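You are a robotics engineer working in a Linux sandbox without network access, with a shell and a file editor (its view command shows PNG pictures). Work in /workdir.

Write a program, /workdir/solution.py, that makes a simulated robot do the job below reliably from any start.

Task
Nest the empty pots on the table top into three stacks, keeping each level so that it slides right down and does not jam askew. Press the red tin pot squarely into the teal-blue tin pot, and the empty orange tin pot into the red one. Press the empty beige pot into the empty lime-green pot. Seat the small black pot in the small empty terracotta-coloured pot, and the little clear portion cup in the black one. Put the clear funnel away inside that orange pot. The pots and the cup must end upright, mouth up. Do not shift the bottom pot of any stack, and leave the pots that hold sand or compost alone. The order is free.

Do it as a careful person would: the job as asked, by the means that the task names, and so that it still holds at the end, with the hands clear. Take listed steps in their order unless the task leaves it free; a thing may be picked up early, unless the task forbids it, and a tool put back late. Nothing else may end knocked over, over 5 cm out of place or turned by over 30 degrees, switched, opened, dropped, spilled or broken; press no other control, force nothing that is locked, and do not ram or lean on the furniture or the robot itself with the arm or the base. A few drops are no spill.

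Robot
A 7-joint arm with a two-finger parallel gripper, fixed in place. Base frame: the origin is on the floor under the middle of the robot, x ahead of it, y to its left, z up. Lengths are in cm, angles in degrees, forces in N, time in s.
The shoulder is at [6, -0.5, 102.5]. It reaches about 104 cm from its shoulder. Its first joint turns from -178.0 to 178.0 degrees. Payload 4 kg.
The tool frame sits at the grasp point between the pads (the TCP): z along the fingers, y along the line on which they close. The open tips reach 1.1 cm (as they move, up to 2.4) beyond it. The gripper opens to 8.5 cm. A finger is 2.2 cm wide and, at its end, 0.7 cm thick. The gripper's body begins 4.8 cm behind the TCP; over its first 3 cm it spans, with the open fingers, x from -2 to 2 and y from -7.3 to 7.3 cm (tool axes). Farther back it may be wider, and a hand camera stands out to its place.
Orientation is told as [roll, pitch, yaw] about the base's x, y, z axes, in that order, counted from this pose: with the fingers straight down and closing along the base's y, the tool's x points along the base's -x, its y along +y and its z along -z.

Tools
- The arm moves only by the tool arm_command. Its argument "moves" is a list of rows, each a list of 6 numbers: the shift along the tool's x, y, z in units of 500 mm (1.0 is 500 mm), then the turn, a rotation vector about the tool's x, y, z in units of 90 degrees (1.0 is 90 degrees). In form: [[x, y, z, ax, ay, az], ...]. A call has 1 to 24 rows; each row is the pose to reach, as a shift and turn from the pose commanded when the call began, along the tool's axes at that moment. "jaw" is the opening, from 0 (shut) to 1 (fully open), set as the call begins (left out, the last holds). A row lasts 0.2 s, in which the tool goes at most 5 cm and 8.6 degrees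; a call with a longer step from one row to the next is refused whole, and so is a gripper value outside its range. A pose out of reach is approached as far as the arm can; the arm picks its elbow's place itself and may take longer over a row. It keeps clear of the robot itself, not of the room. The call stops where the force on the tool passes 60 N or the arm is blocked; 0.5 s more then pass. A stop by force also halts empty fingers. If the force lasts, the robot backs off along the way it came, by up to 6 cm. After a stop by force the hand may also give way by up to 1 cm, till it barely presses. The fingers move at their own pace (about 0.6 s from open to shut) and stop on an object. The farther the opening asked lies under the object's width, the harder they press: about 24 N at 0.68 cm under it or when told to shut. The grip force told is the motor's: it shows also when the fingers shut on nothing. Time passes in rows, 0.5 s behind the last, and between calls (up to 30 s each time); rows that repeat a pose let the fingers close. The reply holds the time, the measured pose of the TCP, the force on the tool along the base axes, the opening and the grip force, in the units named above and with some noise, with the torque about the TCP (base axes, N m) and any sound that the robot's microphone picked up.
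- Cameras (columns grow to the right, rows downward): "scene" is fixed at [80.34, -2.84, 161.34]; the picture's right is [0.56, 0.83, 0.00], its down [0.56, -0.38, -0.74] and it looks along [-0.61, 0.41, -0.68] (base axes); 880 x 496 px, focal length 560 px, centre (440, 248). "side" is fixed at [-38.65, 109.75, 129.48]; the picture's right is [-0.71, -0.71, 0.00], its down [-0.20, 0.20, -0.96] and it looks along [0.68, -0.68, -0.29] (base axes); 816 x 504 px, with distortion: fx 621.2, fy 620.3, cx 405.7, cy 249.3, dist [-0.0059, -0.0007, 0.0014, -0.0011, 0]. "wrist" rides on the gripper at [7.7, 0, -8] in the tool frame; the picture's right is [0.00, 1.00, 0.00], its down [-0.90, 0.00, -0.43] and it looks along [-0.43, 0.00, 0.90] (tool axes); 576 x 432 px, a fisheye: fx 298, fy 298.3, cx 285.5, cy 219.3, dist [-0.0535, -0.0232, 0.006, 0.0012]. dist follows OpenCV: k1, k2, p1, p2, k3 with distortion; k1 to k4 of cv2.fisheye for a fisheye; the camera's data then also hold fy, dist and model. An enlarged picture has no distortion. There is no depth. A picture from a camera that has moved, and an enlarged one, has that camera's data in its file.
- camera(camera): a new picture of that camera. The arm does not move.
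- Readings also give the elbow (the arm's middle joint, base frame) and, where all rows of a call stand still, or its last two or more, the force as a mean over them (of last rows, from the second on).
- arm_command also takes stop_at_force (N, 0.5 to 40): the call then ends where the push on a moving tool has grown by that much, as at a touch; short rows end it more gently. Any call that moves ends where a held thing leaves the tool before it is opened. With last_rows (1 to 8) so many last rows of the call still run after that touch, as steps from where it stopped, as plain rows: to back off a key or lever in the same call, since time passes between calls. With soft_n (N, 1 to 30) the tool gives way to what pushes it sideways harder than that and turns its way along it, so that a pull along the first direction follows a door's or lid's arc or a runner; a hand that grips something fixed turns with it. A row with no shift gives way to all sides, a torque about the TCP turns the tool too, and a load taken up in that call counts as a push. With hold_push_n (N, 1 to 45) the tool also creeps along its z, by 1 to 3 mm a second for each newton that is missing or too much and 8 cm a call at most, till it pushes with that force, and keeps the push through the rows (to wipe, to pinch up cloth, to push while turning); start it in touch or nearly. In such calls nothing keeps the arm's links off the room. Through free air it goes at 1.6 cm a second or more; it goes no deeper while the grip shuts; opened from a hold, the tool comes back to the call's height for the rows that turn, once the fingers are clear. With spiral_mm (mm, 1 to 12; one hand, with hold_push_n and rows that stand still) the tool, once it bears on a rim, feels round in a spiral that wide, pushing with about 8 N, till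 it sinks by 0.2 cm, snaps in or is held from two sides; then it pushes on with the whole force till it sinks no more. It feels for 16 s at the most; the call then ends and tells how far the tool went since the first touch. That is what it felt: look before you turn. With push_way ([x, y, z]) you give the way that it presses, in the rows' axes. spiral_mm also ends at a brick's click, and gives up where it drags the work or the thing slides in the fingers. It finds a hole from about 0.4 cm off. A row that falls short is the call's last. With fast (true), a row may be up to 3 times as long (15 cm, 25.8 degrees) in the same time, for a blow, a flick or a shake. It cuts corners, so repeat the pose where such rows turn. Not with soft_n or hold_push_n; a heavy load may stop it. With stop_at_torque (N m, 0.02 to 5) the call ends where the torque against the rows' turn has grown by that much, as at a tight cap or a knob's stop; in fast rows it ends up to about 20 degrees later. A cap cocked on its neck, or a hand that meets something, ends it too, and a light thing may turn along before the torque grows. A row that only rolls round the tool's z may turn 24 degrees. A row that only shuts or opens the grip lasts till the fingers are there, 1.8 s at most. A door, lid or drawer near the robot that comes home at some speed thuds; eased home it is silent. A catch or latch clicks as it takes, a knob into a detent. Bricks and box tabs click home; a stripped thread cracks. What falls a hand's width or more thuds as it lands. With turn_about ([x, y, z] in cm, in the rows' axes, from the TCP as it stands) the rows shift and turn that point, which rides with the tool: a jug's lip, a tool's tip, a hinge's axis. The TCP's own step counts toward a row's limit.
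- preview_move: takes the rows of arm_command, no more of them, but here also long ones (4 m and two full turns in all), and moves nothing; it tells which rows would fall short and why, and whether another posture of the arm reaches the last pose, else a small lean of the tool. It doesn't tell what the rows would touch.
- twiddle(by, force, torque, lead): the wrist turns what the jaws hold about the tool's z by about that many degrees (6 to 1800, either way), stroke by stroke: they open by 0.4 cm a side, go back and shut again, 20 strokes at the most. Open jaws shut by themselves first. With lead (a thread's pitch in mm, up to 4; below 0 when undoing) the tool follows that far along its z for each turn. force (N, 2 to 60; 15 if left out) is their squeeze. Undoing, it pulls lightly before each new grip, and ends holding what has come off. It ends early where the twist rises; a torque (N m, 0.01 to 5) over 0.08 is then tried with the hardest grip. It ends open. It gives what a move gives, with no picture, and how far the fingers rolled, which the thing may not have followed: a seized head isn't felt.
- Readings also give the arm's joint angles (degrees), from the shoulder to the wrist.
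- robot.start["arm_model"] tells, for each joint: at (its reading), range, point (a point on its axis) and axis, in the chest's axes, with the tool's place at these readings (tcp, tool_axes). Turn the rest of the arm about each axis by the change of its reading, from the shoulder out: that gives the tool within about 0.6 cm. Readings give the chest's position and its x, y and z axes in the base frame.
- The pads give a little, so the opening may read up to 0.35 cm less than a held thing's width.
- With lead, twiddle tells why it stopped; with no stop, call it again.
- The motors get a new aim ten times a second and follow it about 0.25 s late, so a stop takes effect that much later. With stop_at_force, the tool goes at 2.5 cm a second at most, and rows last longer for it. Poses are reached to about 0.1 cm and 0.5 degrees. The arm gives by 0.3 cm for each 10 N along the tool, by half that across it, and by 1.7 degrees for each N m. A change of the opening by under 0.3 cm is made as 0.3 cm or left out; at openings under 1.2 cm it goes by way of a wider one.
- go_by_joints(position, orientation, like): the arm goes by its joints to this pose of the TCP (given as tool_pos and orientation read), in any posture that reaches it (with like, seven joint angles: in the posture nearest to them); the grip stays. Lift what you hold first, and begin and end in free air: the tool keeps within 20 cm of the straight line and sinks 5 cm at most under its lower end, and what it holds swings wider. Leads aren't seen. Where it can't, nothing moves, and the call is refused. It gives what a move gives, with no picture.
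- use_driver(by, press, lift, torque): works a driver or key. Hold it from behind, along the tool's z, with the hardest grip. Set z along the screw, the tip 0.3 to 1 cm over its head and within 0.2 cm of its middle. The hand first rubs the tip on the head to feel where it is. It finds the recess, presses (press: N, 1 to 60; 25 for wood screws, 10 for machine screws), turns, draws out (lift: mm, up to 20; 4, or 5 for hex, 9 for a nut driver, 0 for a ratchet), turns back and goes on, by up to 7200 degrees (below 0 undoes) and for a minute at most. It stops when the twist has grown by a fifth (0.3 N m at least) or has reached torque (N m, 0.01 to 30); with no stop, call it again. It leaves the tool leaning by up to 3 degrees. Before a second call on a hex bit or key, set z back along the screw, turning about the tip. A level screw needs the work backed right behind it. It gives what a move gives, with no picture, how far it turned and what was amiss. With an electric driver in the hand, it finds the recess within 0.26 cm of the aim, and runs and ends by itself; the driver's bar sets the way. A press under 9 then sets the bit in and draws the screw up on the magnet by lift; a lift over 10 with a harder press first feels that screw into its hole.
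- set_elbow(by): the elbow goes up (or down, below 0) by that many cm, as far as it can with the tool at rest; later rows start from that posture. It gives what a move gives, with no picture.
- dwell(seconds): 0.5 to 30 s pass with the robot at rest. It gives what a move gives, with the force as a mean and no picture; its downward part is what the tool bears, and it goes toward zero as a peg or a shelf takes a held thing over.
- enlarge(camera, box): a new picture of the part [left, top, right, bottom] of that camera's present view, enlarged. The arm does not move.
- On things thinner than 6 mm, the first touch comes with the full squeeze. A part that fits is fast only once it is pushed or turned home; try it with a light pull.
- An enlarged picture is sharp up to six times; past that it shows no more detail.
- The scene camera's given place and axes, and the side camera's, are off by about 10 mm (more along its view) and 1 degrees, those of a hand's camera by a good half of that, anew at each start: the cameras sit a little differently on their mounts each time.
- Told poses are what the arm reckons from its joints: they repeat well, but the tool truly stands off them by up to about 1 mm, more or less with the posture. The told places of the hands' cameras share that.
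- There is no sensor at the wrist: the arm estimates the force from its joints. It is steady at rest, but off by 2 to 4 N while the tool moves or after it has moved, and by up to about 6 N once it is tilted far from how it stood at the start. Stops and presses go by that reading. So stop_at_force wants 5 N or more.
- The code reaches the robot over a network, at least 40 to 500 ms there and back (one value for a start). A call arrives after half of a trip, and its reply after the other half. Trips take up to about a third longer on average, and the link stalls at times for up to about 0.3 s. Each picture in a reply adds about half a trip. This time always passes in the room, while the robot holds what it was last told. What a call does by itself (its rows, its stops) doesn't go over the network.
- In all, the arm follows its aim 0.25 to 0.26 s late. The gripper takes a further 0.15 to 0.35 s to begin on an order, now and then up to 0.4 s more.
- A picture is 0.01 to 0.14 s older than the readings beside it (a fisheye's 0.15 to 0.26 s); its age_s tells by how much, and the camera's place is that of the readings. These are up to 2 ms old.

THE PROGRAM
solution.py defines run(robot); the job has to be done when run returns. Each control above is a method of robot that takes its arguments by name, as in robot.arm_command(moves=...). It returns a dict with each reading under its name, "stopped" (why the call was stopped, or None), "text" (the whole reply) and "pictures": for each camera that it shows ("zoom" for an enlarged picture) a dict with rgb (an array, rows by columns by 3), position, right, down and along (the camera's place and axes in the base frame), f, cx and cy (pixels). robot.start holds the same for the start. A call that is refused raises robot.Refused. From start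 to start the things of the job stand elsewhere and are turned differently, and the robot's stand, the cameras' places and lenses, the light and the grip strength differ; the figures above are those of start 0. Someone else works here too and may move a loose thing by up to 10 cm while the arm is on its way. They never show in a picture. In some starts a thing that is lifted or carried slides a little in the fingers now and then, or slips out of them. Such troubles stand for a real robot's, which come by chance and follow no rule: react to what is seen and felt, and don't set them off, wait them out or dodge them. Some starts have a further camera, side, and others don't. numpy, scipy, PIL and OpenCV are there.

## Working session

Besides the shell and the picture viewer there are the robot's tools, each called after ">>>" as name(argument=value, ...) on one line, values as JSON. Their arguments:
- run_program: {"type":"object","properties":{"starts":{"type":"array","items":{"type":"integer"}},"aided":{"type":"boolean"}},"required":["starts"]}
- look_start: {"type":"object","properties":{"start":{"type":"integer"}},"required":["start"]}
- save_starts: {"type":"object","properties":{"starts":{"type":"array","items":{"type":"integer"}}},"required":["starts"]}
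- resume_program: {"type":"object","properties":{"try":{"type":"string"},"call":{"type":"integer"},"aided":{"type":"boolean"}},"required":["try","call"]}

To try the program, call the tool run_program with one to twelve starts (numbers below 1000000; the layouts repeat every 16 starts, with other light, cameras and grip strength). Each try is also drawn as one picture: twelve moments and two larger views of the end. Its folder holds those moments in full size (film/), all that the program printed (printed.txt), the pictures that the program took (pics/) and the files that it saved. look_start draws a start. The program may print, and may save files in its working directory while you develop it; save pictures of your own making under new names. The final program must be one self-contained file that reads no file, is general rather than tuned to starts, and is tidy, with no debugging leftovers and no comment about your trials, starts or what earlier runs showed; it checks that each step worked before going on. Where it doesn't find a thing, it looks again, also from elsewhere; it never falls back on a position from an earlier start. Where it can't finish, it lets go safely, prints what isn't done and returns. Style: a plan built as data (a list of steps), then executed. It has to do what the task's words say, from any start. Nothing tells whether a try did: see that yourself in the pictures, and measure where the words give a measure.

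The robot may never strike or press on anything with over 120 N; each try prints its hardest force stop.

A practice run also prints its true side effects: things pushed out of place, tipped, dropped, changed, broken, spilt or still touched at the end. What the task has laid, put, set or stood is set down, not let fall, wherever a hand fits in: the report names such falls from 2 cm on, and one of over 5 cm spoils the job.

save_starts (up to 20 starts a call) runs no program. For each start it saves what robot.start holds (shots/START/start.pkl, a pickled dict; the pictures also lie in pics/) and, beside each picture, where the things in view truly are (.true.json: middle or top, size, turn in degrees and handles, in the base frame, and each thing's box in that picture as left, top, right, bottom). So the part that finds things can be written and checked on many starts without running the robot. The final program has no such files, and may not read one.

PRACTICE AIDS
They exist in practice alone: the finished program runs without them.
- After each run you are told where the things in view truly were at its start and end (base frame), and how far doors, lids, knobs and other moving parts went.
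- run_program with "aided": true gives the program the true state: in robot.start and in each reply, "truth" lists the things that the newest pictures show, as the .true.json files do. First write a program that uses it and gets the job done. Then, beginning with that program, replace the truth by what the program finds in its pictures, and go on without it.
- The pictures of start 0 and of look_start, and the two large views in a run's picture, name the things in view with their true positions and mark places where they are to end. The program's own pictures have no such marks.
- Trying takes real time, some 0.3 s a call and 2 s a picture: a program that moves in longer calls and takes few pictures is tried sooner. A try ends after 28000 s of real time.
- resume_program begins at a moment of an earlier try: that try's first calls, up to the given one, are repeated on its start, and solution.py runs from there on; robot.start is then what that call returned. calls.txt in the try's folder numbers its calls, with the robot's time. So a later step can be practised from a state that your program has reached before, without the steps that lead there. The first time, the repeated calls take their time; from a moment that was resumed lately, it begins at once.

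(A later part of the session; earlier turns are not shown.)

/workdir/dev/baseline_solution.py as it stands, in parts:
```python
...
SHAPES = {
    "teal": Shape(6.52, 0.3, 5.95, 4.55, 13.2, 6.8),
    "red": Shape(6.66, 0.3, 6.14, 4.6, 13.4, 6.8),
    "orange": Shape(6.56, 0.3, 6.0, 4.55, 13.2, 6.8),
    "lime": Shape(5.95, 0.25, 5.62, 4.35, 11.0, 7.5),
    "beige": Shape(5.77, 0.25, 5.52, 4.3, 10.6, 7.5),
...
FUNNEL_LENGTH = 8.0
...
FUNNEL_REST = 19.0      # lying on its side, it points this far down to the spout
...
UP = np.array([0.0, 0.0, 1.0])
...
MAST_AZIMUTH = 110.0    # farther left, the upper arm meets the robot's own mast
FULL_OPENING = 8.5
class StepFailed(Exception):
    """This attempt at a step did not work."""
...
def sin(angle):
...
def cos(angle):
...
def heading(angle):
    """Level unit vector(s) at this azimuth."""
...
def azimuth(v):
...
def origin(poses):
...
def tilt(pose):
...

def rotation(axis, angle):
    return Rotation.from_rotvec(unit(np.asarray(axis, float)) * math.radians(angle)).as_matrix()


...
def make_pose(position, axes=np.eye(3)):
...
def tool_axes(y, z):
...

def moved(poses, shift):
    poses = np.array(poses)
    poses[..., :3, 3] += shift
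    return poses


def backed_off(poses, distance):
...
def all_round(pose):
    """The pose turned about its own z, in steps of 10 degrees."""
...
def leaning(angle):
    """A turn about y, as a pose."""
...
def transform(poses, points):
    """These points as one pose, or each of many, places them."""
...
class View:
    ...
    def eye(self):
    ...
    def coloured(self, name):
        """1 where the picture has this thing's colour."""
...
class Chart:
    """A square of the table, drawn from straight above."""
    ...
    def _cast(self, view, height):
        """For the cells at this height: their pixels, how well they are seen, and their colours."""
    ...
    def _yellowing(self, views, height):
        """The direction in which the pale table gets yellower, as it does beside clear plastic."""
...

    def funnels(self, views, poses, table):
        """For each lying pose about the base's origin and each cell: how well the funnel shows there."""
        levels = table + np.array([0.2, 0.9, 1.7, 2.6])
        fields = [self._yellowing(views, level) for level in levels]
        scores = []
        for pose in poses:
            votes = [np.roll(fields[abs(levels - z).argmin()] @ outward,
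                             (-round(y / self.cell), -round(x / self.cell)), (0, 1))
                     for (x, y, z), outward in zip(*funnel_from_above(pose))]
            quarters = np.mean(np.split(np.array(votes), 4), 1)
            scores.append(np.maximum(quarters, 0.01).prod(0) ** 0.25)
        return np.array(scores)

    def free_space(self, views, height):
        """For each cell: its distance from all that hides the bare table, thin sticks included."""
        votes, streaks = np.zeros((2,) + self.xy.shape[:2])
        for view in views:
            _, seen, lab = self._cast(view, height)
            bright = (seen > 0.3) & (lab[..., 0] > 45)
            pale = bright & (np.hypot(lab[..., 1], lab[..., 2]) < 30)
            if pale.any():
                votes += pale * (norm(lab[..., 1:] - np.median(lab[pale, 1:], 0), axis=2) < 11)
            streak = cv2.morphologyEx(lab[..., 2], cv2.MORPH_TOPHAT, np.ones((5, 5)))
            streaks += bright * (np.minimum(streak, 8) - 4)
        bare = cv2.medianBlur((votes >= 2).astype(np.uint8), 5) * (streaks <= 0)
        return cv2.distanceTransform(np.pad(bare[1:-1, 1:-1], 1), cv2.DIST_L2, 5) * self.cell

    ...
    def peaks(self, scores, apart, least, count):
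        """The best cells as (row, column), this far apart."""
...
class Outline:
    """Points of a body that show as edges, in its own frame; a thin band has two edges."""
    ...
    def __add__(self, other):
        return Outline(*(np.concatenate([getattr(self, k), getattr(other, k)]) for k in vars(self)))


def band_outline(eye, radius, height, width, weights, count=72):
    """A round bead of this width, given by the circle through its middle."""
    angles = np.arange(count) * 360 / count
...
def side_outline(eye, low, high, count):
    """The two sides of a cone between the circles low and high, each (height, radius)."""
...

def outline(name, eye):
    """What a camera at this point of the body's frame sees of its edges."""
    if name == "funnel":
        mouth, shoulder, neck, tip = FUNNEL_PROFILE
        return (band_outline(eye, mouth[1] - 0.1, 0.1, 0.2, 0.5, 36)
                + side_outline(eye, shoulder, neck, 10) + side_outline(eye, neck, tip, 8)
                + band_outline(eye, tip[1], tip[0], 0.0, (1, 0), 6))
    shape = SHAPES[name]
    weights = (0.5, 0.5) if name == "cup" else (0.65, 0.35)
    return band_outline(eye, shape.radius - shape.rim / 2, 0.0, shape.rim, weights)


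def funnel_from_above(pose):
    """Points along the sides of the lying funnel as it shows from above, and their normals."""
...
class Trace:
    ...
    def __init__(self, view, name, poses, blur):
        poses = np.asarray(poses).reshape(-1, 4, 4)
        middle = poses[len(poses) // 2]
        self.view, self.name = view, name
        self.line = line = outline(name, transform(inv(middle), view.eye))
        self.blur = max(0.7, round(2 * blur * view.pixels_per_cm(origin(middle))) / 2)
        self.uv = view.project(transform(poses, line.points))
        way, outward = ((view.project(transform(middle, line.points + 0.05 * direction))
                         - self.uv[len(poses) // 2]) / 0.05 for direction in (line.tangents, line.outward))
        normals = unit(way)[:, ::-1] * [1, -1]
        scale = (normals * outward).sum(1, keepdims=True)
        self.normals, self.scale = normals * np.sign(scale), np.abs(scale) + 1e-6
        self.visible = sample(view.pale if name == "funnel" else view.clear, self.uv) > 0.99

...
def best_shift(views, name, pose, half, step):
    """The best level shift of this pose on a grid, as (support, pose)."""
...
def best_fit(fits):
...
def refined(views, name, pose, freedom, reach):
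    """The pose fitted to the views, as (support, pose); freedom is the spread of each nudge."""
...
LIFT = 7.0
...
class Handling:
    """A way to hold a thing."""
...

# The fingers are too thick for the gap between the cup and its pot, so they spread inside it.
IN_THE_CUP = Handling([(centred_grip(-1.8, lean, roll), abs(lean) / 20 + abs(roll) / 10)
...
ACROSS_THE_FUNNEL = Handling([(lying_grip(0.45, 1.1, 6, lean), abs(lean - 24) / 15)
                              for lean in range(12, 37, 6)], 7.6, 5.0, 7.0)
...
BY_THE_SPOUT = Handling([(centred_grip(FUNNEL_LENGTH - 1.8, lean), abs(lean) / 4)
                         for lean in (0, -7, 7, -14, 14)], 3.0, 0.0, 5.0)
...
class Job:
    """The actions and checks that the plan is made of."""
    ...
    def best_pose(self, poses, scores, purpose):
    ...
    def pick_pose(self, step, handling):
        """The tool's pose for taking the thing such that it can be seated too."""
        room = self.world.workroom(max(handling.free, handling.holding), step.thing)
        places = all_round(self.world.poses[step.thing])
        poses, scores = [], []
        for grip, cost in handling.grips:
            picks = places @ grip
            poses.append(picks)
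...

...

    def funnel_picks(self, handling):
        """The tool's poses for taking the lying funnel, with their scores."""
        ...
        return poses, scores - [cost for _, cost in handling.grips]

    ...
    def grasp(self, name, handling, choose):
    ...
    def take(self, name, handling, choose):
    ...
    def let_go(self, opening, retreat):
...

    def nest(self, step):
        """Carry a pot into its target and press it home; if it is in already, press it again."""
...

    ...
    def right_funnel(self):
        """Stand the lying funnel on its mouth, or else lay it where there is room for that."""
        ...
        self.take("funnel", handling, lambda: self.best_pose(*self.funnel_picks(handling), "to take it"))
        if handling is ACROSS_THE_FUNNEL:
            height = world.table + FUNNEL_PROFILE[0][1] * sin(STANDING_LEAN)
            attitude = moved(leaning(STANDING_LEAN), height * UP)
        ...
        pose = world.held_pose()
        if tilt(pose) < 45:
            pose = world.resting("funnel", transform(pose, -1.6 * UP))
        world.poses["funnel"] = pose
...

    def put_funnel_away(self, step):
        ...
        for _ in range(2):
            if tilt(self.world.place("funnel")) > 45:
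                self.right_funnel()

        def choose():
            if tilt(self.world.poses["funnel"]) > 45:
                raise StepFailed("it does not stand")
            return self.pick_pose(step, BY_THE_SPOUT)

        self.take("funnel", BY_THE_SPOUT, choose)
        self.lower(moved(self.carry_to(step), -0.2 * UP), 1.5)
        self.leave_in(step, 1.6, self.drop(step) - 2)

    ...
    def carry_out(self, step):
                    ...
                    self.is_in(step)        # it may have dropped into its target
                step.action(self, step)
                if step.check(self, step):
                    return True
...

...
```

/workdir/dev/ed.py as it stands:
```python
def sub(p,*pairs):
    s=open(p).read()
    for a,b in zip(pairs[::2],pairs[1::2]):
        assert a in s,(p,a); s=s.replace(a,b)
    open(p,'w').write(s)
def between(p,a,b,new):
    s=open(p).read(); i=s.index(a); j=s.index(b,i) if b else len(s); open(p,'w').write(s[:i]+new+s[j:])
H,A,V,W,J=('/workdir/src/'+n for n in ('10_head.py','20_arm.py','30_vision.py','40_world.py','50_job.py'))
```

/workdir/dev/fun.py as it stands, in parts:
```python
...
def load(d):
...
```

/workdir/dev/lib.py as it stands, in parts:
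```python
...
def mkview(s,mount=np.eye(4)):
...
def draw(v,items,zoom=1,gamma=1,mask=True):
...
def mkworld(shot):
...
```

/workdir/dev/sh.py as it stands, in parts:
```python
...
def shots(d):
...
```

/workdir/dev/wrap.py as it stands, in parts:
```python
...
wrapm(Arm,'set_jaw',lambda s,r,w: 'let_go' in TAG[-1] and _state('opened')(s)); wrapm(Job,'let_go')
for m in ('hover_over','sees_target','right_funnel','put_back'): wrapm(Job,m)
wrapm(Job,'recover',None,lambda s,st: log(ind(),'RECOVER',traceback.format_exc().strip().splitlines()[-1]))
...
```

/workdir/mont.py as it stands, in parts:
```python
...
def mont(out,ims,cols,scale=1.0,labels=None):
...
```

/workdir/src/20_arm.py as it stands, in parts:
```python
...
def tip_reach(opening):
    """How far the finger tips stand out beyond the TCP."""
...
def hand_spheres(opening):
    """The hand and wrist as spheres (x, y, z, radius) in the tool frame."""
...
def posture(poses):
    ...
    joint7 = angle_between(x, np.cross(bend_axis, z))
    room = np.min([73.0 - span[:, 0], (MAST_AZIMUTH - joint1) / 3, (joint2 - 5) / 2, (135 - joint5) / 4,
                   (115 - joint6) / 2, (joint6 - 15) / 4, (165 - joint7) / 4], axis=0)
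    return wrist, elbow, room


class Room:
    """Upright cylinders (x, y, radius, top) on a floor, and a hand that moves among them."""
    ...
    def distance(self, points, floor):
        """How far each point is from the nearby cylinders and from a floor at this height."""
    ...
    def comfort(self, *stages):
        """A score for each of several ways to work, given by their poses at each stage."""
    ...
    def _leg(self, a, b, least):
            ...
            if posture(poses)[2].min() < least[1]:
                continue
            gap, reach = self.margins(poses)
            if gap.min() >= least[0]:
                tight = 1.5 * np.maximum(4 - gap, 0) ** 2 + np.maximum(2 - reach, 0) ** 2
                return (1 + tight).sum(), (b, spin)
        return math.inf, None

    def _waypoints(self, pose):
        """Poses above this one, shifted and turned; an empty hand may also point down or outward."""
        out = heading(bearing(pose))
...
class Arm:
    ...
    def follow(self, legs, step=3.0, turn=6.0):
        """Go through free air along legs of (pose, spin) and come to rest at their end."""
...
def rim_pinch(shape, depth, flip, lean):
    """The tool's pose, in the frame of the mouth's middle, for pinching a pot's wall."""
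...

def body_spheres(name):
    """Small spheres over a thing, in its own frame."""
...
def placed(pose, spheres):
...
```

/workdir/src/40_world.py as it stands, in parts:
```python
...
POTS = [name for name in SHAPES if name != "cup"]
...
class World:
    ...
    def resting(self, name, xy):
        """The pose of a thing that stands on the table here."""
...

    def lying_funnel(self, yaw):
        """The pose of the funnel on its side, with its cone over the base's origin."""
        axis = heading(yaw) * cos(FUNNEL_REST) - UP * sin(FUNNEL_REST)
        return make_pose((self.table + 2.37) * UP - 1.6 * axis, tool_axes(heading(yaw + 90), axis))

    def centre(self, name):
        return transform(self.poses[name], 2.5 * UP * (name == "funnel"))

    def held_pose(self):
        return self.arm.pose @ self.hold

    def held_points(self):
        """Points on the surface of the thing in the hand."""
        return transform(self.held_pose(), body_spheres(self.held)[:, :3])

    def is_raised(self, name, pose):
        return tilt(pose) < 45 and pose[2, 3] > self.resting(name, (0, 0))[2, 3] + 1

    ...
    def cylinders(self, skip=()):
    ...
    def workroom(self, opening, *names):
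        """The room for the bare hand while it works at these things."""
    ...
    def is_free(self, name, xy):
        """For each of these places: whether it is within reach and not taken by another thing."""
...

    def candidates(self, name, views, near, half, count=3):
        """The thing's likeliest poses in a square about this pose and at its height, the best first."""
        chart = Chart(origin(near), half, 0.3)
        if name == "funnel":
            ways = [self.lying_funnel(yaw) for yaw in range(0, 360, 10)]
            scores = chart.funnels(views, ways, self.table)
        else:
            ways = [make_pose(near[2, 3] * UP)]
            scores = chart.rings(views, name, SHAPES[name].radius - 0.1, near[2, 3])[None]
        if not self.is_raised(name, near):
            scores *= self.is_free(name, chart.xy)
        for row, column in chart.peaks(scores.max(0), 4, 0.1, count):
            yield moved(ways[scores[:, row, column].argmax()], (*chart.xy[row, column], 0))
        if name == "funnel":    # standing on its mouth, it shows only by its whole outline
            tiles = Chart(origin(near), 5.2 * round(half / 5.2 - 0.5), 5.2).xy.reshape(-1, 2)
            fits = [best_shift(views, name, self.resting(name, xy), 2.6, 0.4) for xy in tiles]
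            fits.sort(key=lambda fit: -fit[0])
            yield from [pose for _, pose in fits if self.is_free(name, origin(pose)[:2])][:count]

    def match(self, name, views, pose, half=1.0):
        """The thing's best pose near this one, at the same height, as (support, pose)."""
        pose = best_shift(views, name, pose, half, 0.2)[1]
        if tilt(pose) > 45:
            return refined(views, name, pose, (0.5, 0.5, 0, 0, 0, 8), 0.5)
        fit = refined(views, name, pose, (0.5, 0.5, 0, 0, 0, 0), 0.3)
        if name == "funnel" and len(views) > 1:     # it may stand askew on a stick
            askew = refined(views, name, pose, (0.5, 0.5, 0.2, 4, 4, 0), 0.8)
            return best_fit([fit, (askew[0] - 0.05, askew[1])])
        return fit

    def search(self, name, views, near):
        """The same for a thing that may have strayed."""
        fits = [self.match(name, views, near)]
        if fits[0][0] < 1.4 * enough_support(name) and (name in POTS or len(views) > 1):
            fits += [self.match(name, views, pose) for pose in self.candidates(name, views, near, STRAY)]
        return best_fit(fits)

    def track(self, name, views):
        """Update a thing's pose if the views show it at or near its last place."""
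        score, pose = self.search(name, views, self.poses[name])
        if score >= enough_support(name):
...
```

```bash
cd /workdir && python3 - <<'E'
import sys; sys.path.insert(0,'dev')
from ed import *
sub(A,'''    room = np.min([73.0 - span[:, 0], (MAST_AZIMUTH - joint1) / 3, (joint2 - 5) / 2, (135 - joint5) / 4,
                   (115 - joint6) / 2, (joint6 - 15) / 4, (165 - joint7) / 4], axis=0)''','''    room = np.min([73.0 - span[:, 0], span[:, 0] - 30.0, (MAST_AZIMUTH - joint1) / 3, (joint2 - 5) / 2,
                   (135 - joint5) / 4, (115 - joint6) / 2, (joint6 - 15) / 4, (165 - joint7) / 4], axis=0)''')
E
cat > dev/t_topple.py <<'E'
import sys; sys.path.insert(0,'/workdir/dev')
from lib import *
def toppled(name,yaw,t,table):
    s=SHAPES[name]; R=rotation(UP,yaw)@rotation((0,1,0),t)
    return make_pose(R[:,2]*s.height/2+UP*(table+s.height/2*cos(t)+s.foot*sin(t)),R)
def world(d):
    S=pickle.load(open('/workdir/runs/'+d+'/shots.pkl','rb'))
    s=[x for x in S if len(x['poses'])>=7 and x['jars'] and x['held'][0] is None and 'carry_out' in x['tag']][0]
    s['pic']['rgb']=cv2.imdecode(s['pic']['rgb'],1); return mkworld(s)
def feas(w,name,pose,free=2.8,leans=(0,-15,15,-30,30,-42,42,-54,54)):
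    room=Room(w.cylinders(skip=[name]),w.table,free); out={}
    for lean in leans:
        for flip in (1,-1):
            p=all_round(pose)@rim_pinch(SHAPES[name],2.2,flip,lean)
            out[lean,flip]=room.comfort(p,backed_off(p,5),moved(p,7*UP)).max()
    return out
if __name__=='__main__':
    w=world('037_start79')
    p=moved(toppled('red',204,82,w.table),(50.4,-3.9,0)); w.poses['orange'][:2,3]=(38.2,-10.7)
    print({k:round(v,1) for k,v in feas(w,'red',p).items() if v>0})
    for back in (2,4,6,8): print(back,{k:round(v,1) for k,v in feas(w,'red',moved(p,-back*heading(204))).items() if v>0})
    for d in ['037_start79','037_start80','037_start75','028_start57','028_start58','031_start56']:
        w=world(d)
        for name,into in (('red','teal'),('orange','teal'),('beige','lime'),('black','terracotta')):
            row=''
            room=Room(w.cylinders(skip=[name]),0,0); home=origin(w.poses[name])*[1,1,0]
            for yaw in range(0,360,15):
                s=SHAPES[name]
                for dist in np.arange(0.78*s.height,-3,-1):
                    p=moved(toppled(name,yaw,90-s.taper,w.table),home+dist*heading(yaw))
                    if room.distance(transform(p,body_spheres(name)[:,:3]),0).min()>-0.8: break
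                f=feas(w,name,p); ok=[abs(k[0]) for k,v in f.items() if v>0]
                row+=' %2s'%(min(ok) if ok else '..')
            print(d,'%7s'%name,row)
            w.poses[name]=moved(w.poses[into],2.5*UP)
E
python3 dev/t_topple.py
```

```text
{}
2 {}
4 {(-54, 1): np.float64(3.2), (-54, -1): np.float64(3.3), (54, 1): np.float64(3.6)}
6 {(-42, -1): np.float64(3.1), (-54, 1): np.float64(3.7), (-54, -1): np.float64(4.7), (54, 1): np.float64(4.6)}
8 {(-42, 1): np.float64(2.6), (-42, -1): np.float64(3.9), (42, 1): np.float64(3.6), (-54, 1): np.float64(4.5), (-54, -1): np.float64(5.0), (54, 1): np.float64(4.6), (54, -1): np.float64(2.2)}
037_start79     red  .. .. .. .. .. 54 54 .. .. 54 .. .. .. .. 42  0  0  0  0 30 54 .. .. ..
037_start79  orange  .. 54 42 42 42 .. ..  0  0 15 42 .. 30  0  0  0  0 15 30 42 42 54 .. ..
037_start79   beige  .. .. .. .. .. .. 54 54 30 42 .. .. 42 15  0  0  0  0  0 30 54 .. .. ..
037_start79   black  .. .. 54 42 30 15 15 30 30 30 30 30 15  0  0  0  0  0 30 42 54 .. .. ..
037_start80     red  54 .. .. .. .. .. .. .. 54 54 .. .. 54 .. .. 54 .. 30  0  0  0 15 30 54
037_start80  orange  54 .. .. .. .. 54 42 .. .. 42  0 15 30 54 .. 42 15  0  0  0  0 15 30 42
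037_start80   beige  .. .. .. .. .. .. .. .. .. .. 54 54 .. .. .. 42 30  0  0  0 15 30 42 ..
037_start80   black  .. .. .. .. .. .. .. 54 30 30 30 30 30 30 30 15  0  0  0  0  0 30 42 ..
037_start75     red  .. .. .. .. .. .. .. .. 54 54 .. .. 54 .. .. .. .. ..  0  0  0 30 30 54
037_start75  orange  .. .. .. .. 54 42 30 30 .. .. .. 15 30 .. 42 15  0  0  0  0 30 30 42 54
037_start75   beige  .. .. .. .. .. .. .. .. .. 54 54 15 30 .. .. 30 15  0  0  0 15 30 42 ..
037_start75   black  .. .. .. .. .. .. 54 42 30 15 30 30 30 30 30  0  0  0  0  0 15 30 54 ..
028_start57     red  .. .. .. .. .. .. .. .. 54 54 .. .. 54 .. .. .. .. ..  0  0  0 30 30 ..
028_start57  orange  .. .. .. .. .. 54 42 30 .. .. .. 15 15 42 54 15  0  0  0  0 30 30 42 54
028_start57   beige  .. .. .. .. .. .. .. .. .. 54 54 30 42 .. .. 30 15  0  0  0 15 30 42 ..
028_start57   black  .. .. .. .. .. .. 54 42 30 15 30 30 30 30 30  0  0  0  0  0 15 42 54 ..
028_start58     red  54 .. .. .. .. .. .. .. 54 54 .. .. 54 .. .. .. .. .. 30  0  0 15 30 42
028_start58  orange  .. .. .. .. 54 42 42 30 .. .. .. 15 30 54 54 30  0  0  0  0 15 30 42 54
028_start58   beige  .. .. .. .. .. .. .. .. .. 54 54 30 42 .. .. 42 15  0  0  0  0  0 30 ..
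028_start58   black  .. .. .. .. .. .. 42 30 15 15 30 30 30 30 30  0  0  0  0  0  0 30 42 ..
031_start56     red  .. .. .. .. .. .. .. .. 54 54 .. .. 54 .. .. .. .. ..  0  0  0 15 30 54
031_start56  orange  .. .. .. .. .. 54 42 54 .. ..  0  0 30 42 54 30  0  0  0  0 15 30 42 54
031_start56   beige  .. .. .. .. .. .. .. .. .. 54 54 30 .. .. .. 42 15  0  0  0 15 30 42 ..
031_start56   black  .. .. .. .. .. .. 54 42 30 15 30 30 30 30 30 15  0  0  0  0 15 30 54 ..
```

```bash
cd /workdir && cat > /tmp/v1.py <<'E'
import sys; sys.path.insert(0,'/workdir/dev')
from lib import *
S=shots('/workdir/runs/037_start79')
ims=[]
for k in (21,22,23,27,28,33):
    s=S[k]; v=mkview(s,s['mount']); im=bgr(s); m=v.coloured('red')
    c,_=cv2.findContours(m.astype(np.uint8),cv2.RETR_LIST,cv2.CHAIN_APPROX_NONE); cv2.drawContours(im,c,-1,(255,255,0),1); ims.append(im)
S=shots('/workdir/runs/032_start62'); print([(i,s['tag']) for i,s in enumerate(S)][:14])
for k in (5,6,7):
    s=S[k]; v=mkview(s,s['mount']); im=bgr(s); m=v.coloured('orange')
    c,_=cv2.findContours(m.astype(np.uint8),cv2.RETR_LIST,cv2.CHAIN_APPROX_NONE); cv2.drawContours(im,c,-1,(255,255,0),1); ims.append(im)
print([t for t in s['truth'] if 'tin' in t['name']])
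mont('/workdir/v/a.png',ims,3,0.85)
E
python3 /tmp/v1.py
```

```text
[(0, 'take:orange/grasp:orange/hover_over:orange'), (1, 'take:orange/grasp:orange')]Traceback (most recent call last):
  File "/tmp/v1.py", line 10, in <module>
    s=S[k]; v=mkview(s,s['mount']); im=bgr(s); m=v.coloured('orange')
      ~^^^
IndexError: list index out of range
```

View /workdir/v/a.png

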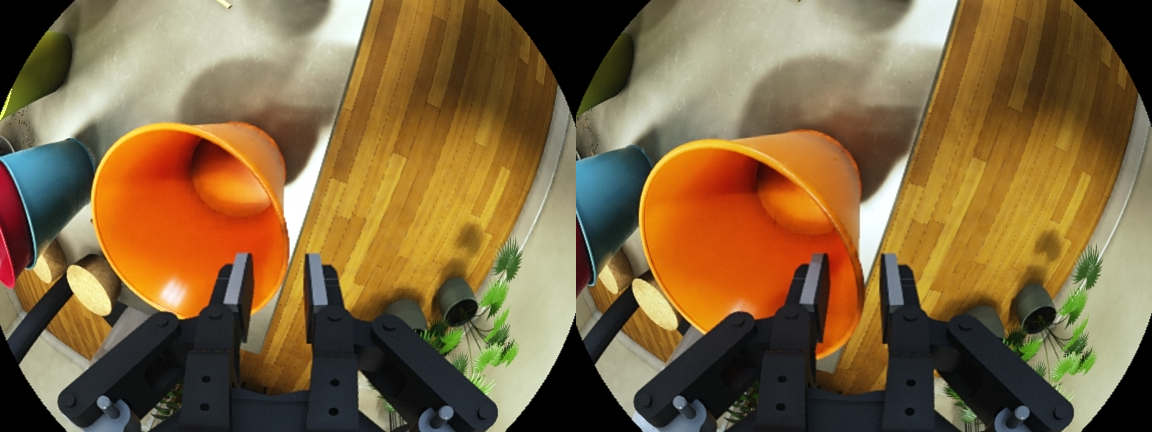

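```bash
cd /workdir && sed -i '/032_start62/,/^print/d' /tmp/v1.py && python3 /tmp/v1.py
```

```text
(no output)
```

View /workdir/v/a.png

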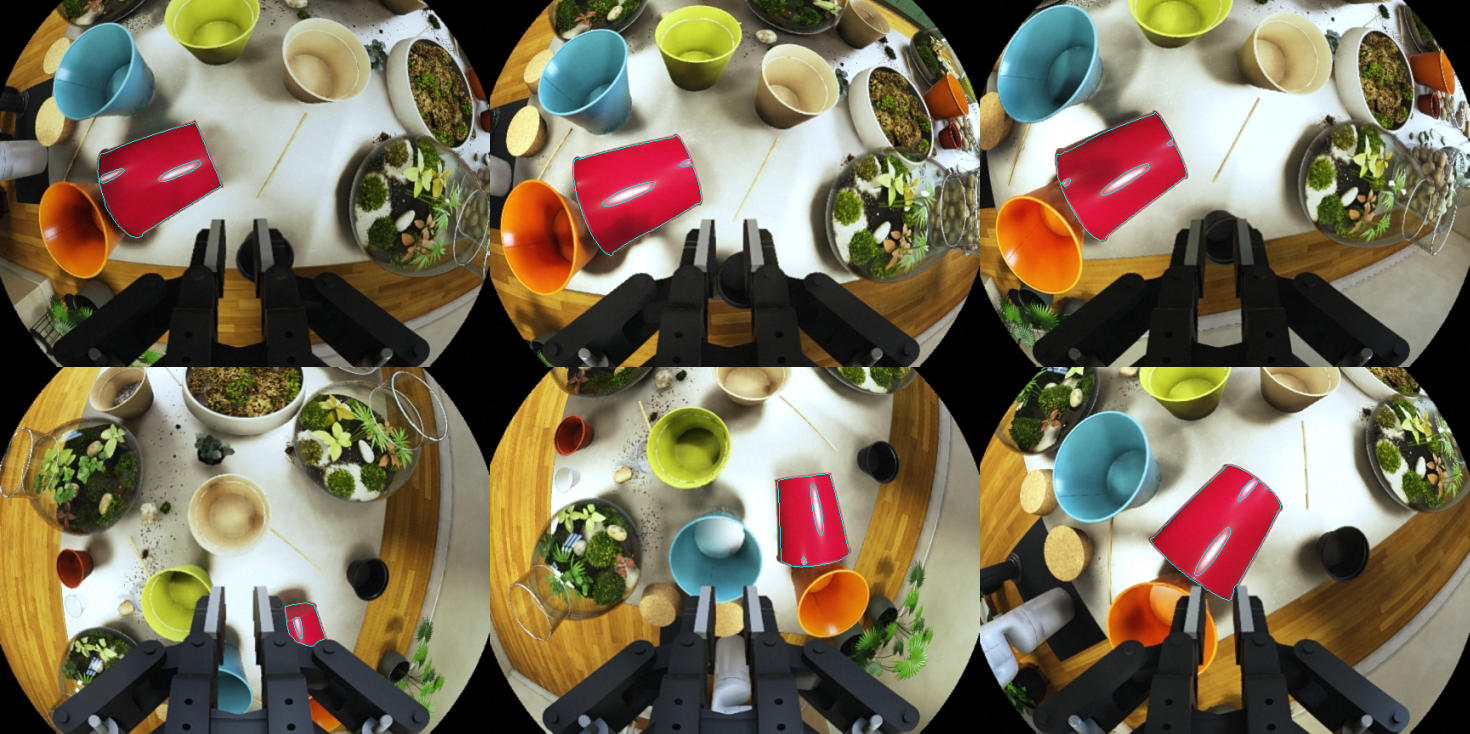

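```bash
cd /workdir && cp -r src /tmp/src_before_topple && cp -r src dev/src_before_topple && python3 - <<'E'
import sys; sys.path.insert(0,'dev')
from ed import *
between(V,'    def funnels(','    def free_space','''    def _under(self, fields, levels, point):
        """For each cell: the field's value at this point of a body that lies over the cell."""
        x, y, z = point
        return np.roll(fields[abs(levels - z).argmin()], (-round(y / self.cell), -round(x / self.cell)), (0, 1))

    def funnels(self, views, poses, table):
        """For each lying pose about the base's origin and each cell: how well the funnel shows there."""
        levels = table + np.array([0.2, 0.9, 1.7, 2.6])
        fields = [self._yellowing(views, level) for level in levels]
        scores = []
        for pose in poses:
            votes = [self._under(fields, levels, point) @ outward
                     for point, outward in zip(*funnel_from_above(pose))]
            quarters = np.mean(np.split(np.array(votes), 4), 1)
            scores.append(np.maximum(quarters, 0.01).prod(0) ** 0.25)
        return np.array(scores)

    def toppled_pots(self, views, name, poses, table):
        """The same for a toppled pot: its colour has to fill it and to end beside it."""
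        shape, colours = SHAPES[name], [view.coloured(name) for view in views]
        levels = table + np.linspace(0.1, 1.3, 9) * shape.height
        fields = []
        for level in levels:
            total = weight = 0
            for view, colour in zip(views, colours):
                uv, seen, _ = self._cast(view, level)
                total, weight = total + seen * cv2.remap(colour, uv, None, cv2.INTER_LINEAR), weight + seen
            fields.append(total / (weight + 0.2))
        inside = body_spheres(name)[:, :3] * (0.85, 0.85, 0.9) - 0.05 * shape.height * UP
        outside = [(0, side * (shape.foot + 2), -shape.height * part) for side in (-1, 1) for part in (0.9, 1)]
        outside += [(0, side, -shape.height - 2) for side in (-2, 2)]

        def mean(points):
            return np.mean([self._under(fields, levels, point) for point in points], 0)

        return np.array([mean(transform(pose, inside)) - 0.5 * mean(transform(pose, np.array(outside)))
                         for pose in poses])

''')
sub(V,'''        return Outline(*(np.concatenate([getattr(self, k), getattr(other, k)]) for k in vars(self)))
''','''        return Outline(*(np.concatenate([getattr(self, k), getattr(other, k)]) for k in vars(self)))

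    def __getitem__(self, keep):
        return Outline(*(values[keep] for values in vars(self).values()))
''','''def outline(name, eye):''','''def outline(name, eye, toppled=False):''',
'''    return band_outline(eye, shape.radius - shape.rim / 2, 0.0, shape.rim, weights)
''','''    rim = band_outline(eye, shape.radius - shape.rim / 2, 0.0, shape.rim, weights)
    if not toppled:
        return rim
    foot = band_outline(eye, shape.foot, -shape.height, 0.0, (1, 0), 48)
    return (rim[(eye[2] > 0) | (rim.outward[:, 2] > 0)] + foot[foot.outward[:, 2] < 0]
            + side_outline(eye, (-shape.height, shape.foot), (-0.5, shape.wall + 0.1), 24))
''','''outline(name, transform(inv(middle), view.eye))''','''outline(name, transform(inv(middle), view.eye), is_toppled(middle))''')
sub(H,'''def rotation(axis, angle):''','''def is_toppled(pose):
    return tilt(pose) > 35


def rotation(axis, angle):''')
sub(W,'''    def centre(self, name):''','''    def toppled_pot(self, name, yaw, lean):
        """The pose of a pot that rests on the edge of its foot, with its middle over the base's origin."""
        shape, axes = SHAPES[name], rotation(UP, yaw) @ rotation((0, 1, 0), lean)
        middle = self.table + shape.height / 2 * cos(lean) + shape.foot * sin(lean)
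        return make_pose(middle * UP + shape.height / 2 * axes[:, 2], axes)

    def centre(self, name):''')
E
cat > dev/t_top2.py <<'E'
import sys; sys.path.insert(0,'/workdir/dev')
from lib import *
S=shots('/workdir/runs/037_start79'); name='red'
w=mkworld(S[21])
def tr(p): return transform(p,-UP*SHAPES[name].height/2),round(tilt(p),1),round(azimuth(p[:3,2]),1)
for ks,mid,half in (((21,22),(60.7,-1.4),13),((21,22,23),(60.7,-1.4),13),(range(24,33),w.middle,55)):
    views=[mkview(S[k],S[k]['mount']) for k in ks]
    t=time.time()
    chart=Chart(mid,half,0.5); ways=[w.toppled_pot(name,y,l) for y in range(0,360,10) for l in (82,62,45)]
    sc=chart.toppled_pots(views,name,ways,w.table); print(time.time()-t)
    for r,c in chart.peaks(sc.max(0),4,0.1,3):
        p=moved(ways[sc[:,r,c].argmax()],(*chart.xy[r,c],0)); print(round(sc[:,r,c].max(),2),tr(p),end=' ')
        s,p=best_shift(views,name,p,1.0,0.2); print(round(s,2),end=' ')
        s,p=refined(views,name,p,(.5,.5,.5,5,5,8),1.3); print(round(s,2),tr(p))
        if s>.3: best=p
mont('/workdir/v/a.png',[draw(mkview(S[k],S[k]['mount']),[(name,best)],2)[200:700,100:800] for k in (21,23,33,35)],2)
E
python3 dev/t_top2.py
```

```text
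0.5810236930847168
0.66 (array([50.7 , -3.9 , 90.56]), np.float64(82.0), -150.0) 0.38 0.72 (array([50.58, -3.93, 90.76]), np.float64(83.3), -157.6)
0.56 (array([55.2 , -1.9 , 90.56]), np.float64(82.0), -150.0) 0.09 0.09 (array([53.33, -2.89, 90.09]), np.float64(80.8), -156.8)
0.53 (array([54.2 , -5.9 , 90.56]), np.float64(82.0), -50.0) 0.05 0.07 (array([53.51, -5.42, 89.53]), np.float64(82.6), -63.9)
0.7018895149230957
0.69 (array([50.7 , -3.9 , 90.56]), np.float64(82.0), -150.0) 0.38 0.72 (array([50.56, -3.96, 90.74]), np.float64(83.1), -157.2)
0.58 (array([54.7 , -2.4 , 90.56]), np.float64(82.0), 20.0) 0.07 0.13 (array([53.41, -3.22, 91.21]), np.float64(96.4), 9.0)
0.52 (array([54.2 , -6.4 , 90.56]), np.float64(82.0), 120.0) 0.14 0.16 (array([53.32, -6.32, 93.24]), np.float64(71.8), 117.4)
3.94336199760437
0.9 (array([50.54, -4.42, 90.56]), np.float64(82.0), -160.0) 0.52 0.62 (array([50.53, -3.85, 90.66]), np.float64(83.6), -157.0)
0.63 (array([46.54, -2.92, 92.28]), np.float64(62.0), -30.0) 0.11 0.13 (array([46.61, -2.24, 91.6 ]), np.float64(57.3), -39.1)
0.63 (array([54.04, -2.42, 93.06]), np.float64(45.0), -160.0) 0.1 0.22 (array([51.84, -3.22, 93.09]), np.float64(40.7), -158.9)
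```

View /workdir/v/a.png

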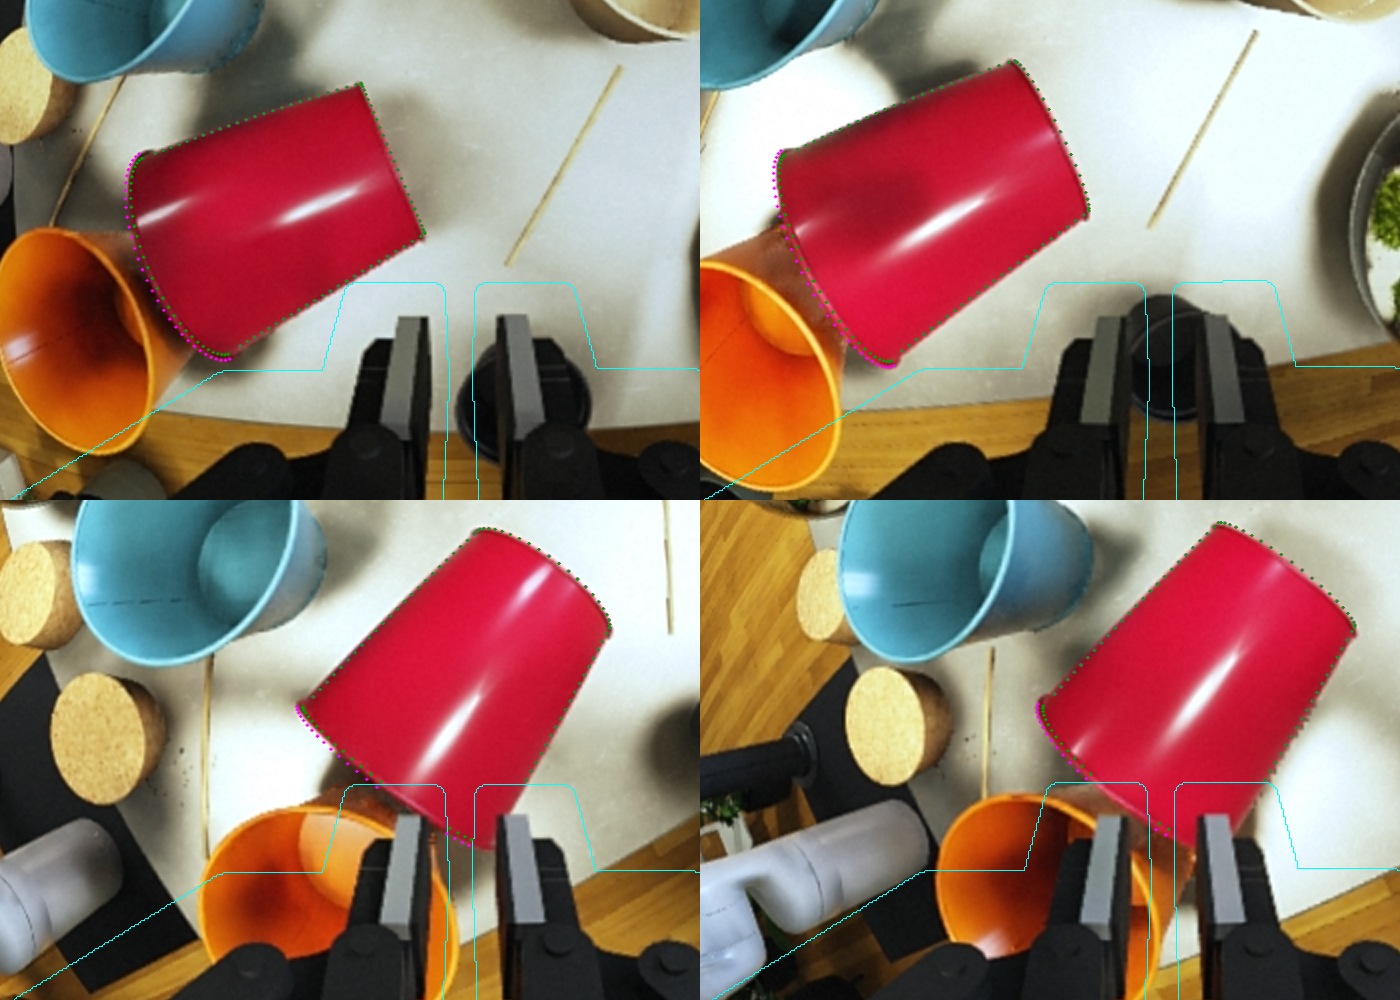

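```bash
cd /workdir && python3 - <<'E'
import sys; sys.path.insert(0,'dev')
from ed import *
between(W,'    def lying_funnel','    def held_pose','''    def lying_funnel(self, yaw):
        """The pose of the funnel on its side, with its cone over the base's origin."""
        axis = heading(yaw) * cos(FUNNEL_REST) - UP * sin(FUNNEL_REST)
        return along_axis((self.table + 2.37) * UP - 1.6 * axis, axis)

    def toppled_pot(self, name, yaw, lean):
        """The pose of a pot that rests on the edge of its foot, with its middle over the base's origin."""
        shape, axis = SHAPES[name], heading(yaw) * sin(lean) + UP * cos(lean)
        middle = self.table + shape.height / 2 * cos(lean) + shape.foot * sin(lean)
        return along_axis(middle * UP + shape.height / 2 * axis, axis)

    def centre(self, name):
        """The point to look at: an upright pot's mouth, or else the middle of the body."""
        pose = self.poses[name]
        return transform(pose, UP * (-SHAPES[name].height / 2 * is_toppled(pose) if name in SHAPES else 2.5))

''')
sub(H,'''def moved(poses, shift):''','''def along_axis(position, axis):
    """The pose of a round thing that lies or leans: its z is this axis and its y is level."""
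    return make_pose(position, tool_axes(heading(azimuth(axis) + 90), axis))


def moved(poses, shift):''')
sub(W,'''        return tilt(pose) < 45 and pose[2, 3]''','''        return not is_toppled(pose) and pose[2, 3]''',
'''                continue
            if name in SHAPES:
                radius, top = SHAPES[name].radius, pose[2, 3]
            else:
                radius, top = 4.0, pose[2, 3] + max(3.0, FUNNEL_LENGTH * pose[2, 2])
            found.append((*self.centre(name)[:2], radius + (10 if name in self.lost else 0), top))
''','''                continue
            if name == "funnel":
                parts = [(*self.centre(name)[:2], 4.0, pose[2, 3] + max(3.0, FUNNEL_LENGTH * pose[2, 2]))]
            elif is_toppled(pose):
                parts = [(x, y, 1.5, z + size) for x, y, z, size in placed(pose, body_spheres(name))]
            else:
                parts = [(*pose[:2, 3], SHAPES[name].radius, pose[2, 3])]
            found += [(x, y, radius + 10 * (name in self.lost), top) for x, y, radius, top in parts]
''')
between(W,'    def candidates','    def search','''    def candidates(self, name, views, near, half, count=3):
        """The thing's likeliest poses in a square about this pose, the best first."""
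        chart = Chart(origin(near), half, 0.3)
        raised = self.is_raised(name, near)

        def likeliest(ways, scores):
            scores = scores * (raised or self.is_free(name, chart.xy))
            return [moved(ways[scores[:, row, column].argmax()], (*chart.xy[row, column], 0))
                    for row, column in chart.peaks(scores.max(0), 4, 0.1, count)]

        if name == "funnel":
            ways = [self.lying_funnel(yaw) for yaw in range(0, 360, 10)]
            yield from likeliest(ways, chart.funnels(views, ways, self.table))
            # Standing on its mouth, it shows only by its whole outline.
            tiles = Chart(origin(near), 5.2 * round(half / 5.2 - 0.5), 5.2).xy.reshape(-1, 2)
            fits = [best_shift(views, name, self.resting(name, xy), 2.6, 0.4) for xy in tiles]
            fits.sort(key=lambda fit: -fit[0])
            yield from [pose for _, pose in fits if self.is_free(name, origin(pose)[:2])][:count]
            return
        level = (near if raised else self.resting(name, (0, 0)))[2, 3]
        rings = chart.rings(views, name, SHAPES[name].radius - 0.1, level)
        yield from likeliest([make_pose(level * UP)], rings[None])
        if name in POTS and name in self.lost and len(views) > 1 and not raised:
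            ways = [self.toppled_pot(name, yaw, lean) for yaw in range(0, 360, 12) for lean in (82, 64, 46)]
            yield from likeliest(ways, chart.toppled_pots(views, name, ways, self.table))

    def match(self, name, views, pose, half=1.0):
        """The thing's best pose near this one, at the same height, as (support, pose)."""
        pose = best_shift(views, name, pose, half, 0.2)[1]
        if is_toppled(pose) and name in POTS and len(views) > 1:
            score, pose = refined(views, name, pose, (0.5, 0.5, 0.5, 5, 5, 8), 1.3)
            return score, along_axis(origin(pose), pose[:3, 2])
        if is_toppled(pose):
            return refined(views, name, pose, (0.5, 0.5, 0, 0, 0, 8), 0.5)
        fit = refined(views, name, pose, (0.5, 0.5, 0, 0, 0, 0), 0.3)
        if name == "funnel" and len(views) > 1:     # it may stand askew on a stick
            askew = refined(views, name, pose, (0.5, 0.5, 0.2, 4, 4, 0), 0.8)
            return best_fit([fit, (askew[0] - 0.05, askew[1])])
        return fit

''')
sub(A,'''def body_spheres(name):''','''def foot_grip(shape, opening, lean, flip):
    """The tool's pose, in a toppled pot's frame, astride its foot; it leans to the mouth."""
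    radius = shape.foot + 0.3
    # A wide foot meets the open tips before they are down at its axis.
    beyond = -math.sqrt(radius ** 2 - (opening / 2) ** 2) if radius > opening / 2 else 0.8
    down = np.array([cos(lean), 0, -sin(lean)])
    tips = np.array([beyond - 0.8 * abs(sin(lean)), 0, 1.6 - shape.height])
    return make_pose(tips - tip_reach(opening) * down, tool_axes(flip * heading(90), down))


def tipped(shape, pose, lean):
    """The pose of a toppled pot once it is turned about the edge of its foot to this lean."""
    edge = make_pose((shape.foot, 0, -shape.height))
    return pose @ edge @ leaning(lean - tilt(pose)) @ inv(edge)


def body_spheres(name):''')
sub(J,'''# The fingers are too thick''','''def astride_the_foot(name):
    shape = SHAPES[name]
    free = min(2 * shape.foot + 2.6, FULL_OPENING)
    # With the camera over the pot, the hand cannot lean far toward the mouth.
    grips = [(foot_grip(shape, free, lean, flip), abs(lean - 15) / 30)
             for flip, most in ((1, 30), (-1, 10)) for lean in range(-20, most + 1, 10)]
    return Handling(grips, free, min(2 * shape.foot, free) - 0.8, 6.0, (16, 22, 28))


# The fingers are too thick''',
'''        """The tool's pose for taking the thing such that it can be seated too."""
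''','''        """The tool's pose for taking the thing such that it can be seated too."""
        if is_toppled(self.world.poses[step.thing]):
            raise StepFailed("it does not stand")
''',
'''    def funnel_picks(''','''    def tipping_poses(self, name, handling, grips):
        """For each lean at which a toppled pot may be let go, the score of each of these grips."""
        place, room = self.world.poses[name], self.world.workroom(handling.free, name)
        scores = []
        for lean in handling.leans:
            start, halfway, end = (tipped(SHAPES[name], place, angle) @ grips
                                   for angle in np.linspace(tilt(place), lean, 3))
            scores.append(room.comfort(backed_off(start, handling.hover), start, halfway, end,
                                       backed_off(end, handling.hover)) - lean / 15)
        return np.array(scores)

    def funnel_picks(''',
'''    def nest(self, step):''','''    def stand_up(self, name):
        """Take a toppled pot by its foot and tip it back until it settles upright."""
        arm, world, shape, handling = self.arm, self.world, SHAPES[name], astride_the_foot(name)
        grips, costs = map(np.array, zip(*handling.grips))

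        def choose():
            if not is_toppled(world.poses[name]):
                raise StepFailed("it no longer lies")
            scores = self.tipping_poses(name, handling, grips).max(0) - costs
            return self.best_pose(world.poses[name] @ grips, scores, "to stand it up")

        grip = self.grasp(name, handling, choose)
        last = handling.leans[self.tipping_poses(name, handling, grip[None]).argmax()]
        place = world.poses[name]
        arm.follow([(tipped(shape, place, lean) @ inv(place) @ arm.pose, None)
                    for lean in np.linspace(tilt(place), last, 20)[1:]])
        world.poses[name] = world.resting(name, origin(tipped(shape, place, 0)))
        self.let_go(handling.free, LIFT)
        world.lost.add(name)

    def nest(self, step):''',
'''        if tilt(pose) < 45:
            pose = world.resting("funnel", transform(pose, -1.6 * UP))''','''        if handling is ACROSS_THE_FUNNEL:
            pose = world.resting("funnel", transform(pose, -1.6 * UP))''',
'''            if tilt(self.world.place("funnel")) > 45:
                self.right_funnel()

        def choose():
            if tilt(self.world.poses["funnel"]) > 45:
                raise StepFailed("it does not stand")
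            return self.pick_pose(step, BY_THE_SPOUT)

        self.take("funnel", BY_THE_SPOUT, choose)
''','''            if is_toppled(self.world.place("funnel")):
                self.right_funnel()
        self.take("funnel", BY_THE_SPOUT, lambda: self.pick_pose(step, BY_THE_SPOUT))
''',
'''                step.action(self, step)
''','''                for name in (step.target, step.thing):
                    if name in POTS and is_toppled(self.world.place(name)):
                        self.stand_up(name)
                step.action(self, step)
''')
sub('/workdir/dev/wrap.py',"for m in ('hover_over',","for m in ('stand_up','hover_over',")
E
cat > /tmp/g1.py <<'E'
import sys; sys.path.insert(0,'/workdir/dev')
from lib import *
from t_topple import world
# own-pot clearance of each grip
for name in ('red','beige','black'):
    s=SHAPES[name]; h=astride_the_foot(name); sp=hand_spheres(h.free)
    for g,c in h.grips:
        P=transform(g,sp[:,:3]); r=np.hypot(P[:,0],P[:,1]); z=np.clip(P[:,2],-s.height,0); R=s.radius+(s.radius-s.foot)*z/s.height
        d=np.hypot(np.maximum(r-R,0),P[:,2]-z)+np.minimum(r-R,0)*(P[:,2]==z)-sp[:,3]
        print(name,round(math.degrees(math.asin(-g[2,2]))),'camera to mouth' if g[2,0]>0 else 'camera to foot',d[:8].min().round(1),d[8:][sp[8:,3]>1].min().round(1))
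for d in ['037_start79','037_start80','037_start75','028_start57']:
    w=world(d); j=Job.__new__(Job); j.world=w; j.arm=w.arm
    for name,into in (('red','teal'),('orange','teal'),('beige','lime'),('black','terracotta')):
        row=''; h=astride_the_foot(name); grips=np.array([g for g,_ in h.grips])
        room=Room(w.cylinders(skip=[name]),0,0); home=origin(w.poses[name])*[1,1,0]
        for yaw in range(0,360,15):
            s=SHAPES[name]
            for dist in np.arange(0.78*s.height,-3,-1):
                p=moved(w.toppled_pot(name,yaw,90-s.taper),home+dist*heading(yaw))
                if room.distance(transform(p,body_spheres(name)[:,:3]),0).min()>-0.8: break
            w.poses[name]=p; sc=j.tipping_poses(name,h,grips).max(1); ok=[l for l,x in zip(h.leans,sc) if x>-99]
            row+=' %2s'%(min(ok) if ok else '..')
        print(d,'%7s'%name,row)
        w.poses[name]=moved(w.poses[into],2.5*UP)
E
python3 /tmp/g1.py
```

```text
red -20 camera to foot 3.3 4.2
red -10 camera to foot 3.3 4.2
red 0 camera to foot 3.1 4.0
red 10 camera to foot 2.9 3.9
red 20 camera to foot 2.5 3.7
red 30 camera to foot 1.8 3.4
red -20 camera to mouth 3.3 4.2
red -10 camera to mouth 3.3 4.2
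red 0 camera to mouth 3.1 4.0
red 10 camera to mouth 2.9 3.9
beige -20 camera to foot 2.9 4.0
beige -10 camera to foot 3.0 4.0
beige 0 camera to foot 2.8 3.8
beige 10 camera to foot 2.6 3.8
beige 20 camera to foot 2.2 3.6
beige 30 camera to foot 1.5 3.3
beige -20 camera to mouth 2.9 4.0
beige -10 camera to mouth 3.0 4.0
beige 0 camera to mouth 2.8 3.8
beige 10 camera to mouth 2.6 3.8
black -20 camera to foot 2.1 3.8
black -10 camera to foot 2.1 3.7
black 0 camera to foot 1.8 3.5
black 10 camera to foot 1.5 3.3
black 20 camera to foot 1.0 3.1
black 30 camera to foot 0.2 2.4
black -20 camera to mouth 2.1 3.8
black -10 camera to mouth 2.1 3.7
black 0 camera to mouth 1.8 3.5
black 10 camera to mouth 1.5 3.3
037_start79     red  .. .. .. .. 28 .. .. 28 .. .. .. .. .. .. .. .. .. .. .. .. .. .. .. ..
037_start79  orange  .. .. .. 16 16 16 16 22 .. .. .. .. .. .. .. 28 .. .. .. .. .. .. .. ..
037_start79   beige  .. .. .. 22 22 22 28 .. .. .. .. .. .. .. .. .. .. .. .. .. .. .. .. ..
037_start79   black  .. 22 16 16 16 16 16 .. .. .. .. .. .. .. .. .. 16 16 16 22 22 28 .. ..
037_start80     red  .. .. .. .. .. .. .. 16 16 .. .. .. .. .. .. .. .. .. .. .. .. .. .. ..
037_start80  orange  .. .. .. .. .. 28 16 16 16 16 16 16 .. .. .. .. .. .. 28 .. .. .. .. 22
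037_start80   beige  .. .. .. .. .. .. 28 .. .. .. .. .. .. .. .. .. .. .. .. .. .. .. .. ..
037_start80   black  .. .. .. .. .. .. .. .. .. .. .. .. .. .. .. .. .. .. .. .. .. .. .. ..
037_start75     red  .. .. .. .. .. .. .. 28 16 .. .. .. .. .. .. .. .. .. .. .. .. .. .. ..
037_start75  orange  .. .. .. .. 28 16 16 16 16 16 16 .. .. .. .. .. .. 16 16 .. .. .. .. ..
037_start75   beige  .. .. .. .. .. .. 22 22 28 .. .. .. .. .. .. .. .. .. .. .. .. .. .. ..
037_start75   black  .. .. .. .. .. .. 28 28 .. .. .. .. .. .. .. .. .. .. .. .. .. .. .. ..
028_start57     red  .. .. .. .. .. .. .. .. 16 .. .. .. .. .. .. .. .. .. .. .. .. .. .. ..
028_start57  orange  28 .. .. 28 16 16 16 16 16 16 22 28 .. .. .. .. 28 16 16 .. .. .. .. 28
028_start57   beige  .. .. .. .. .. .. 28 28 .. .. .. .. .. .. .. .. .. .. .. .. .. .. .. ..
028_start57   black  .. .. .. .. .. .. .. .. .. .. .. .. .. .. .. .. .. .. .. .. .. .. .. ..
```

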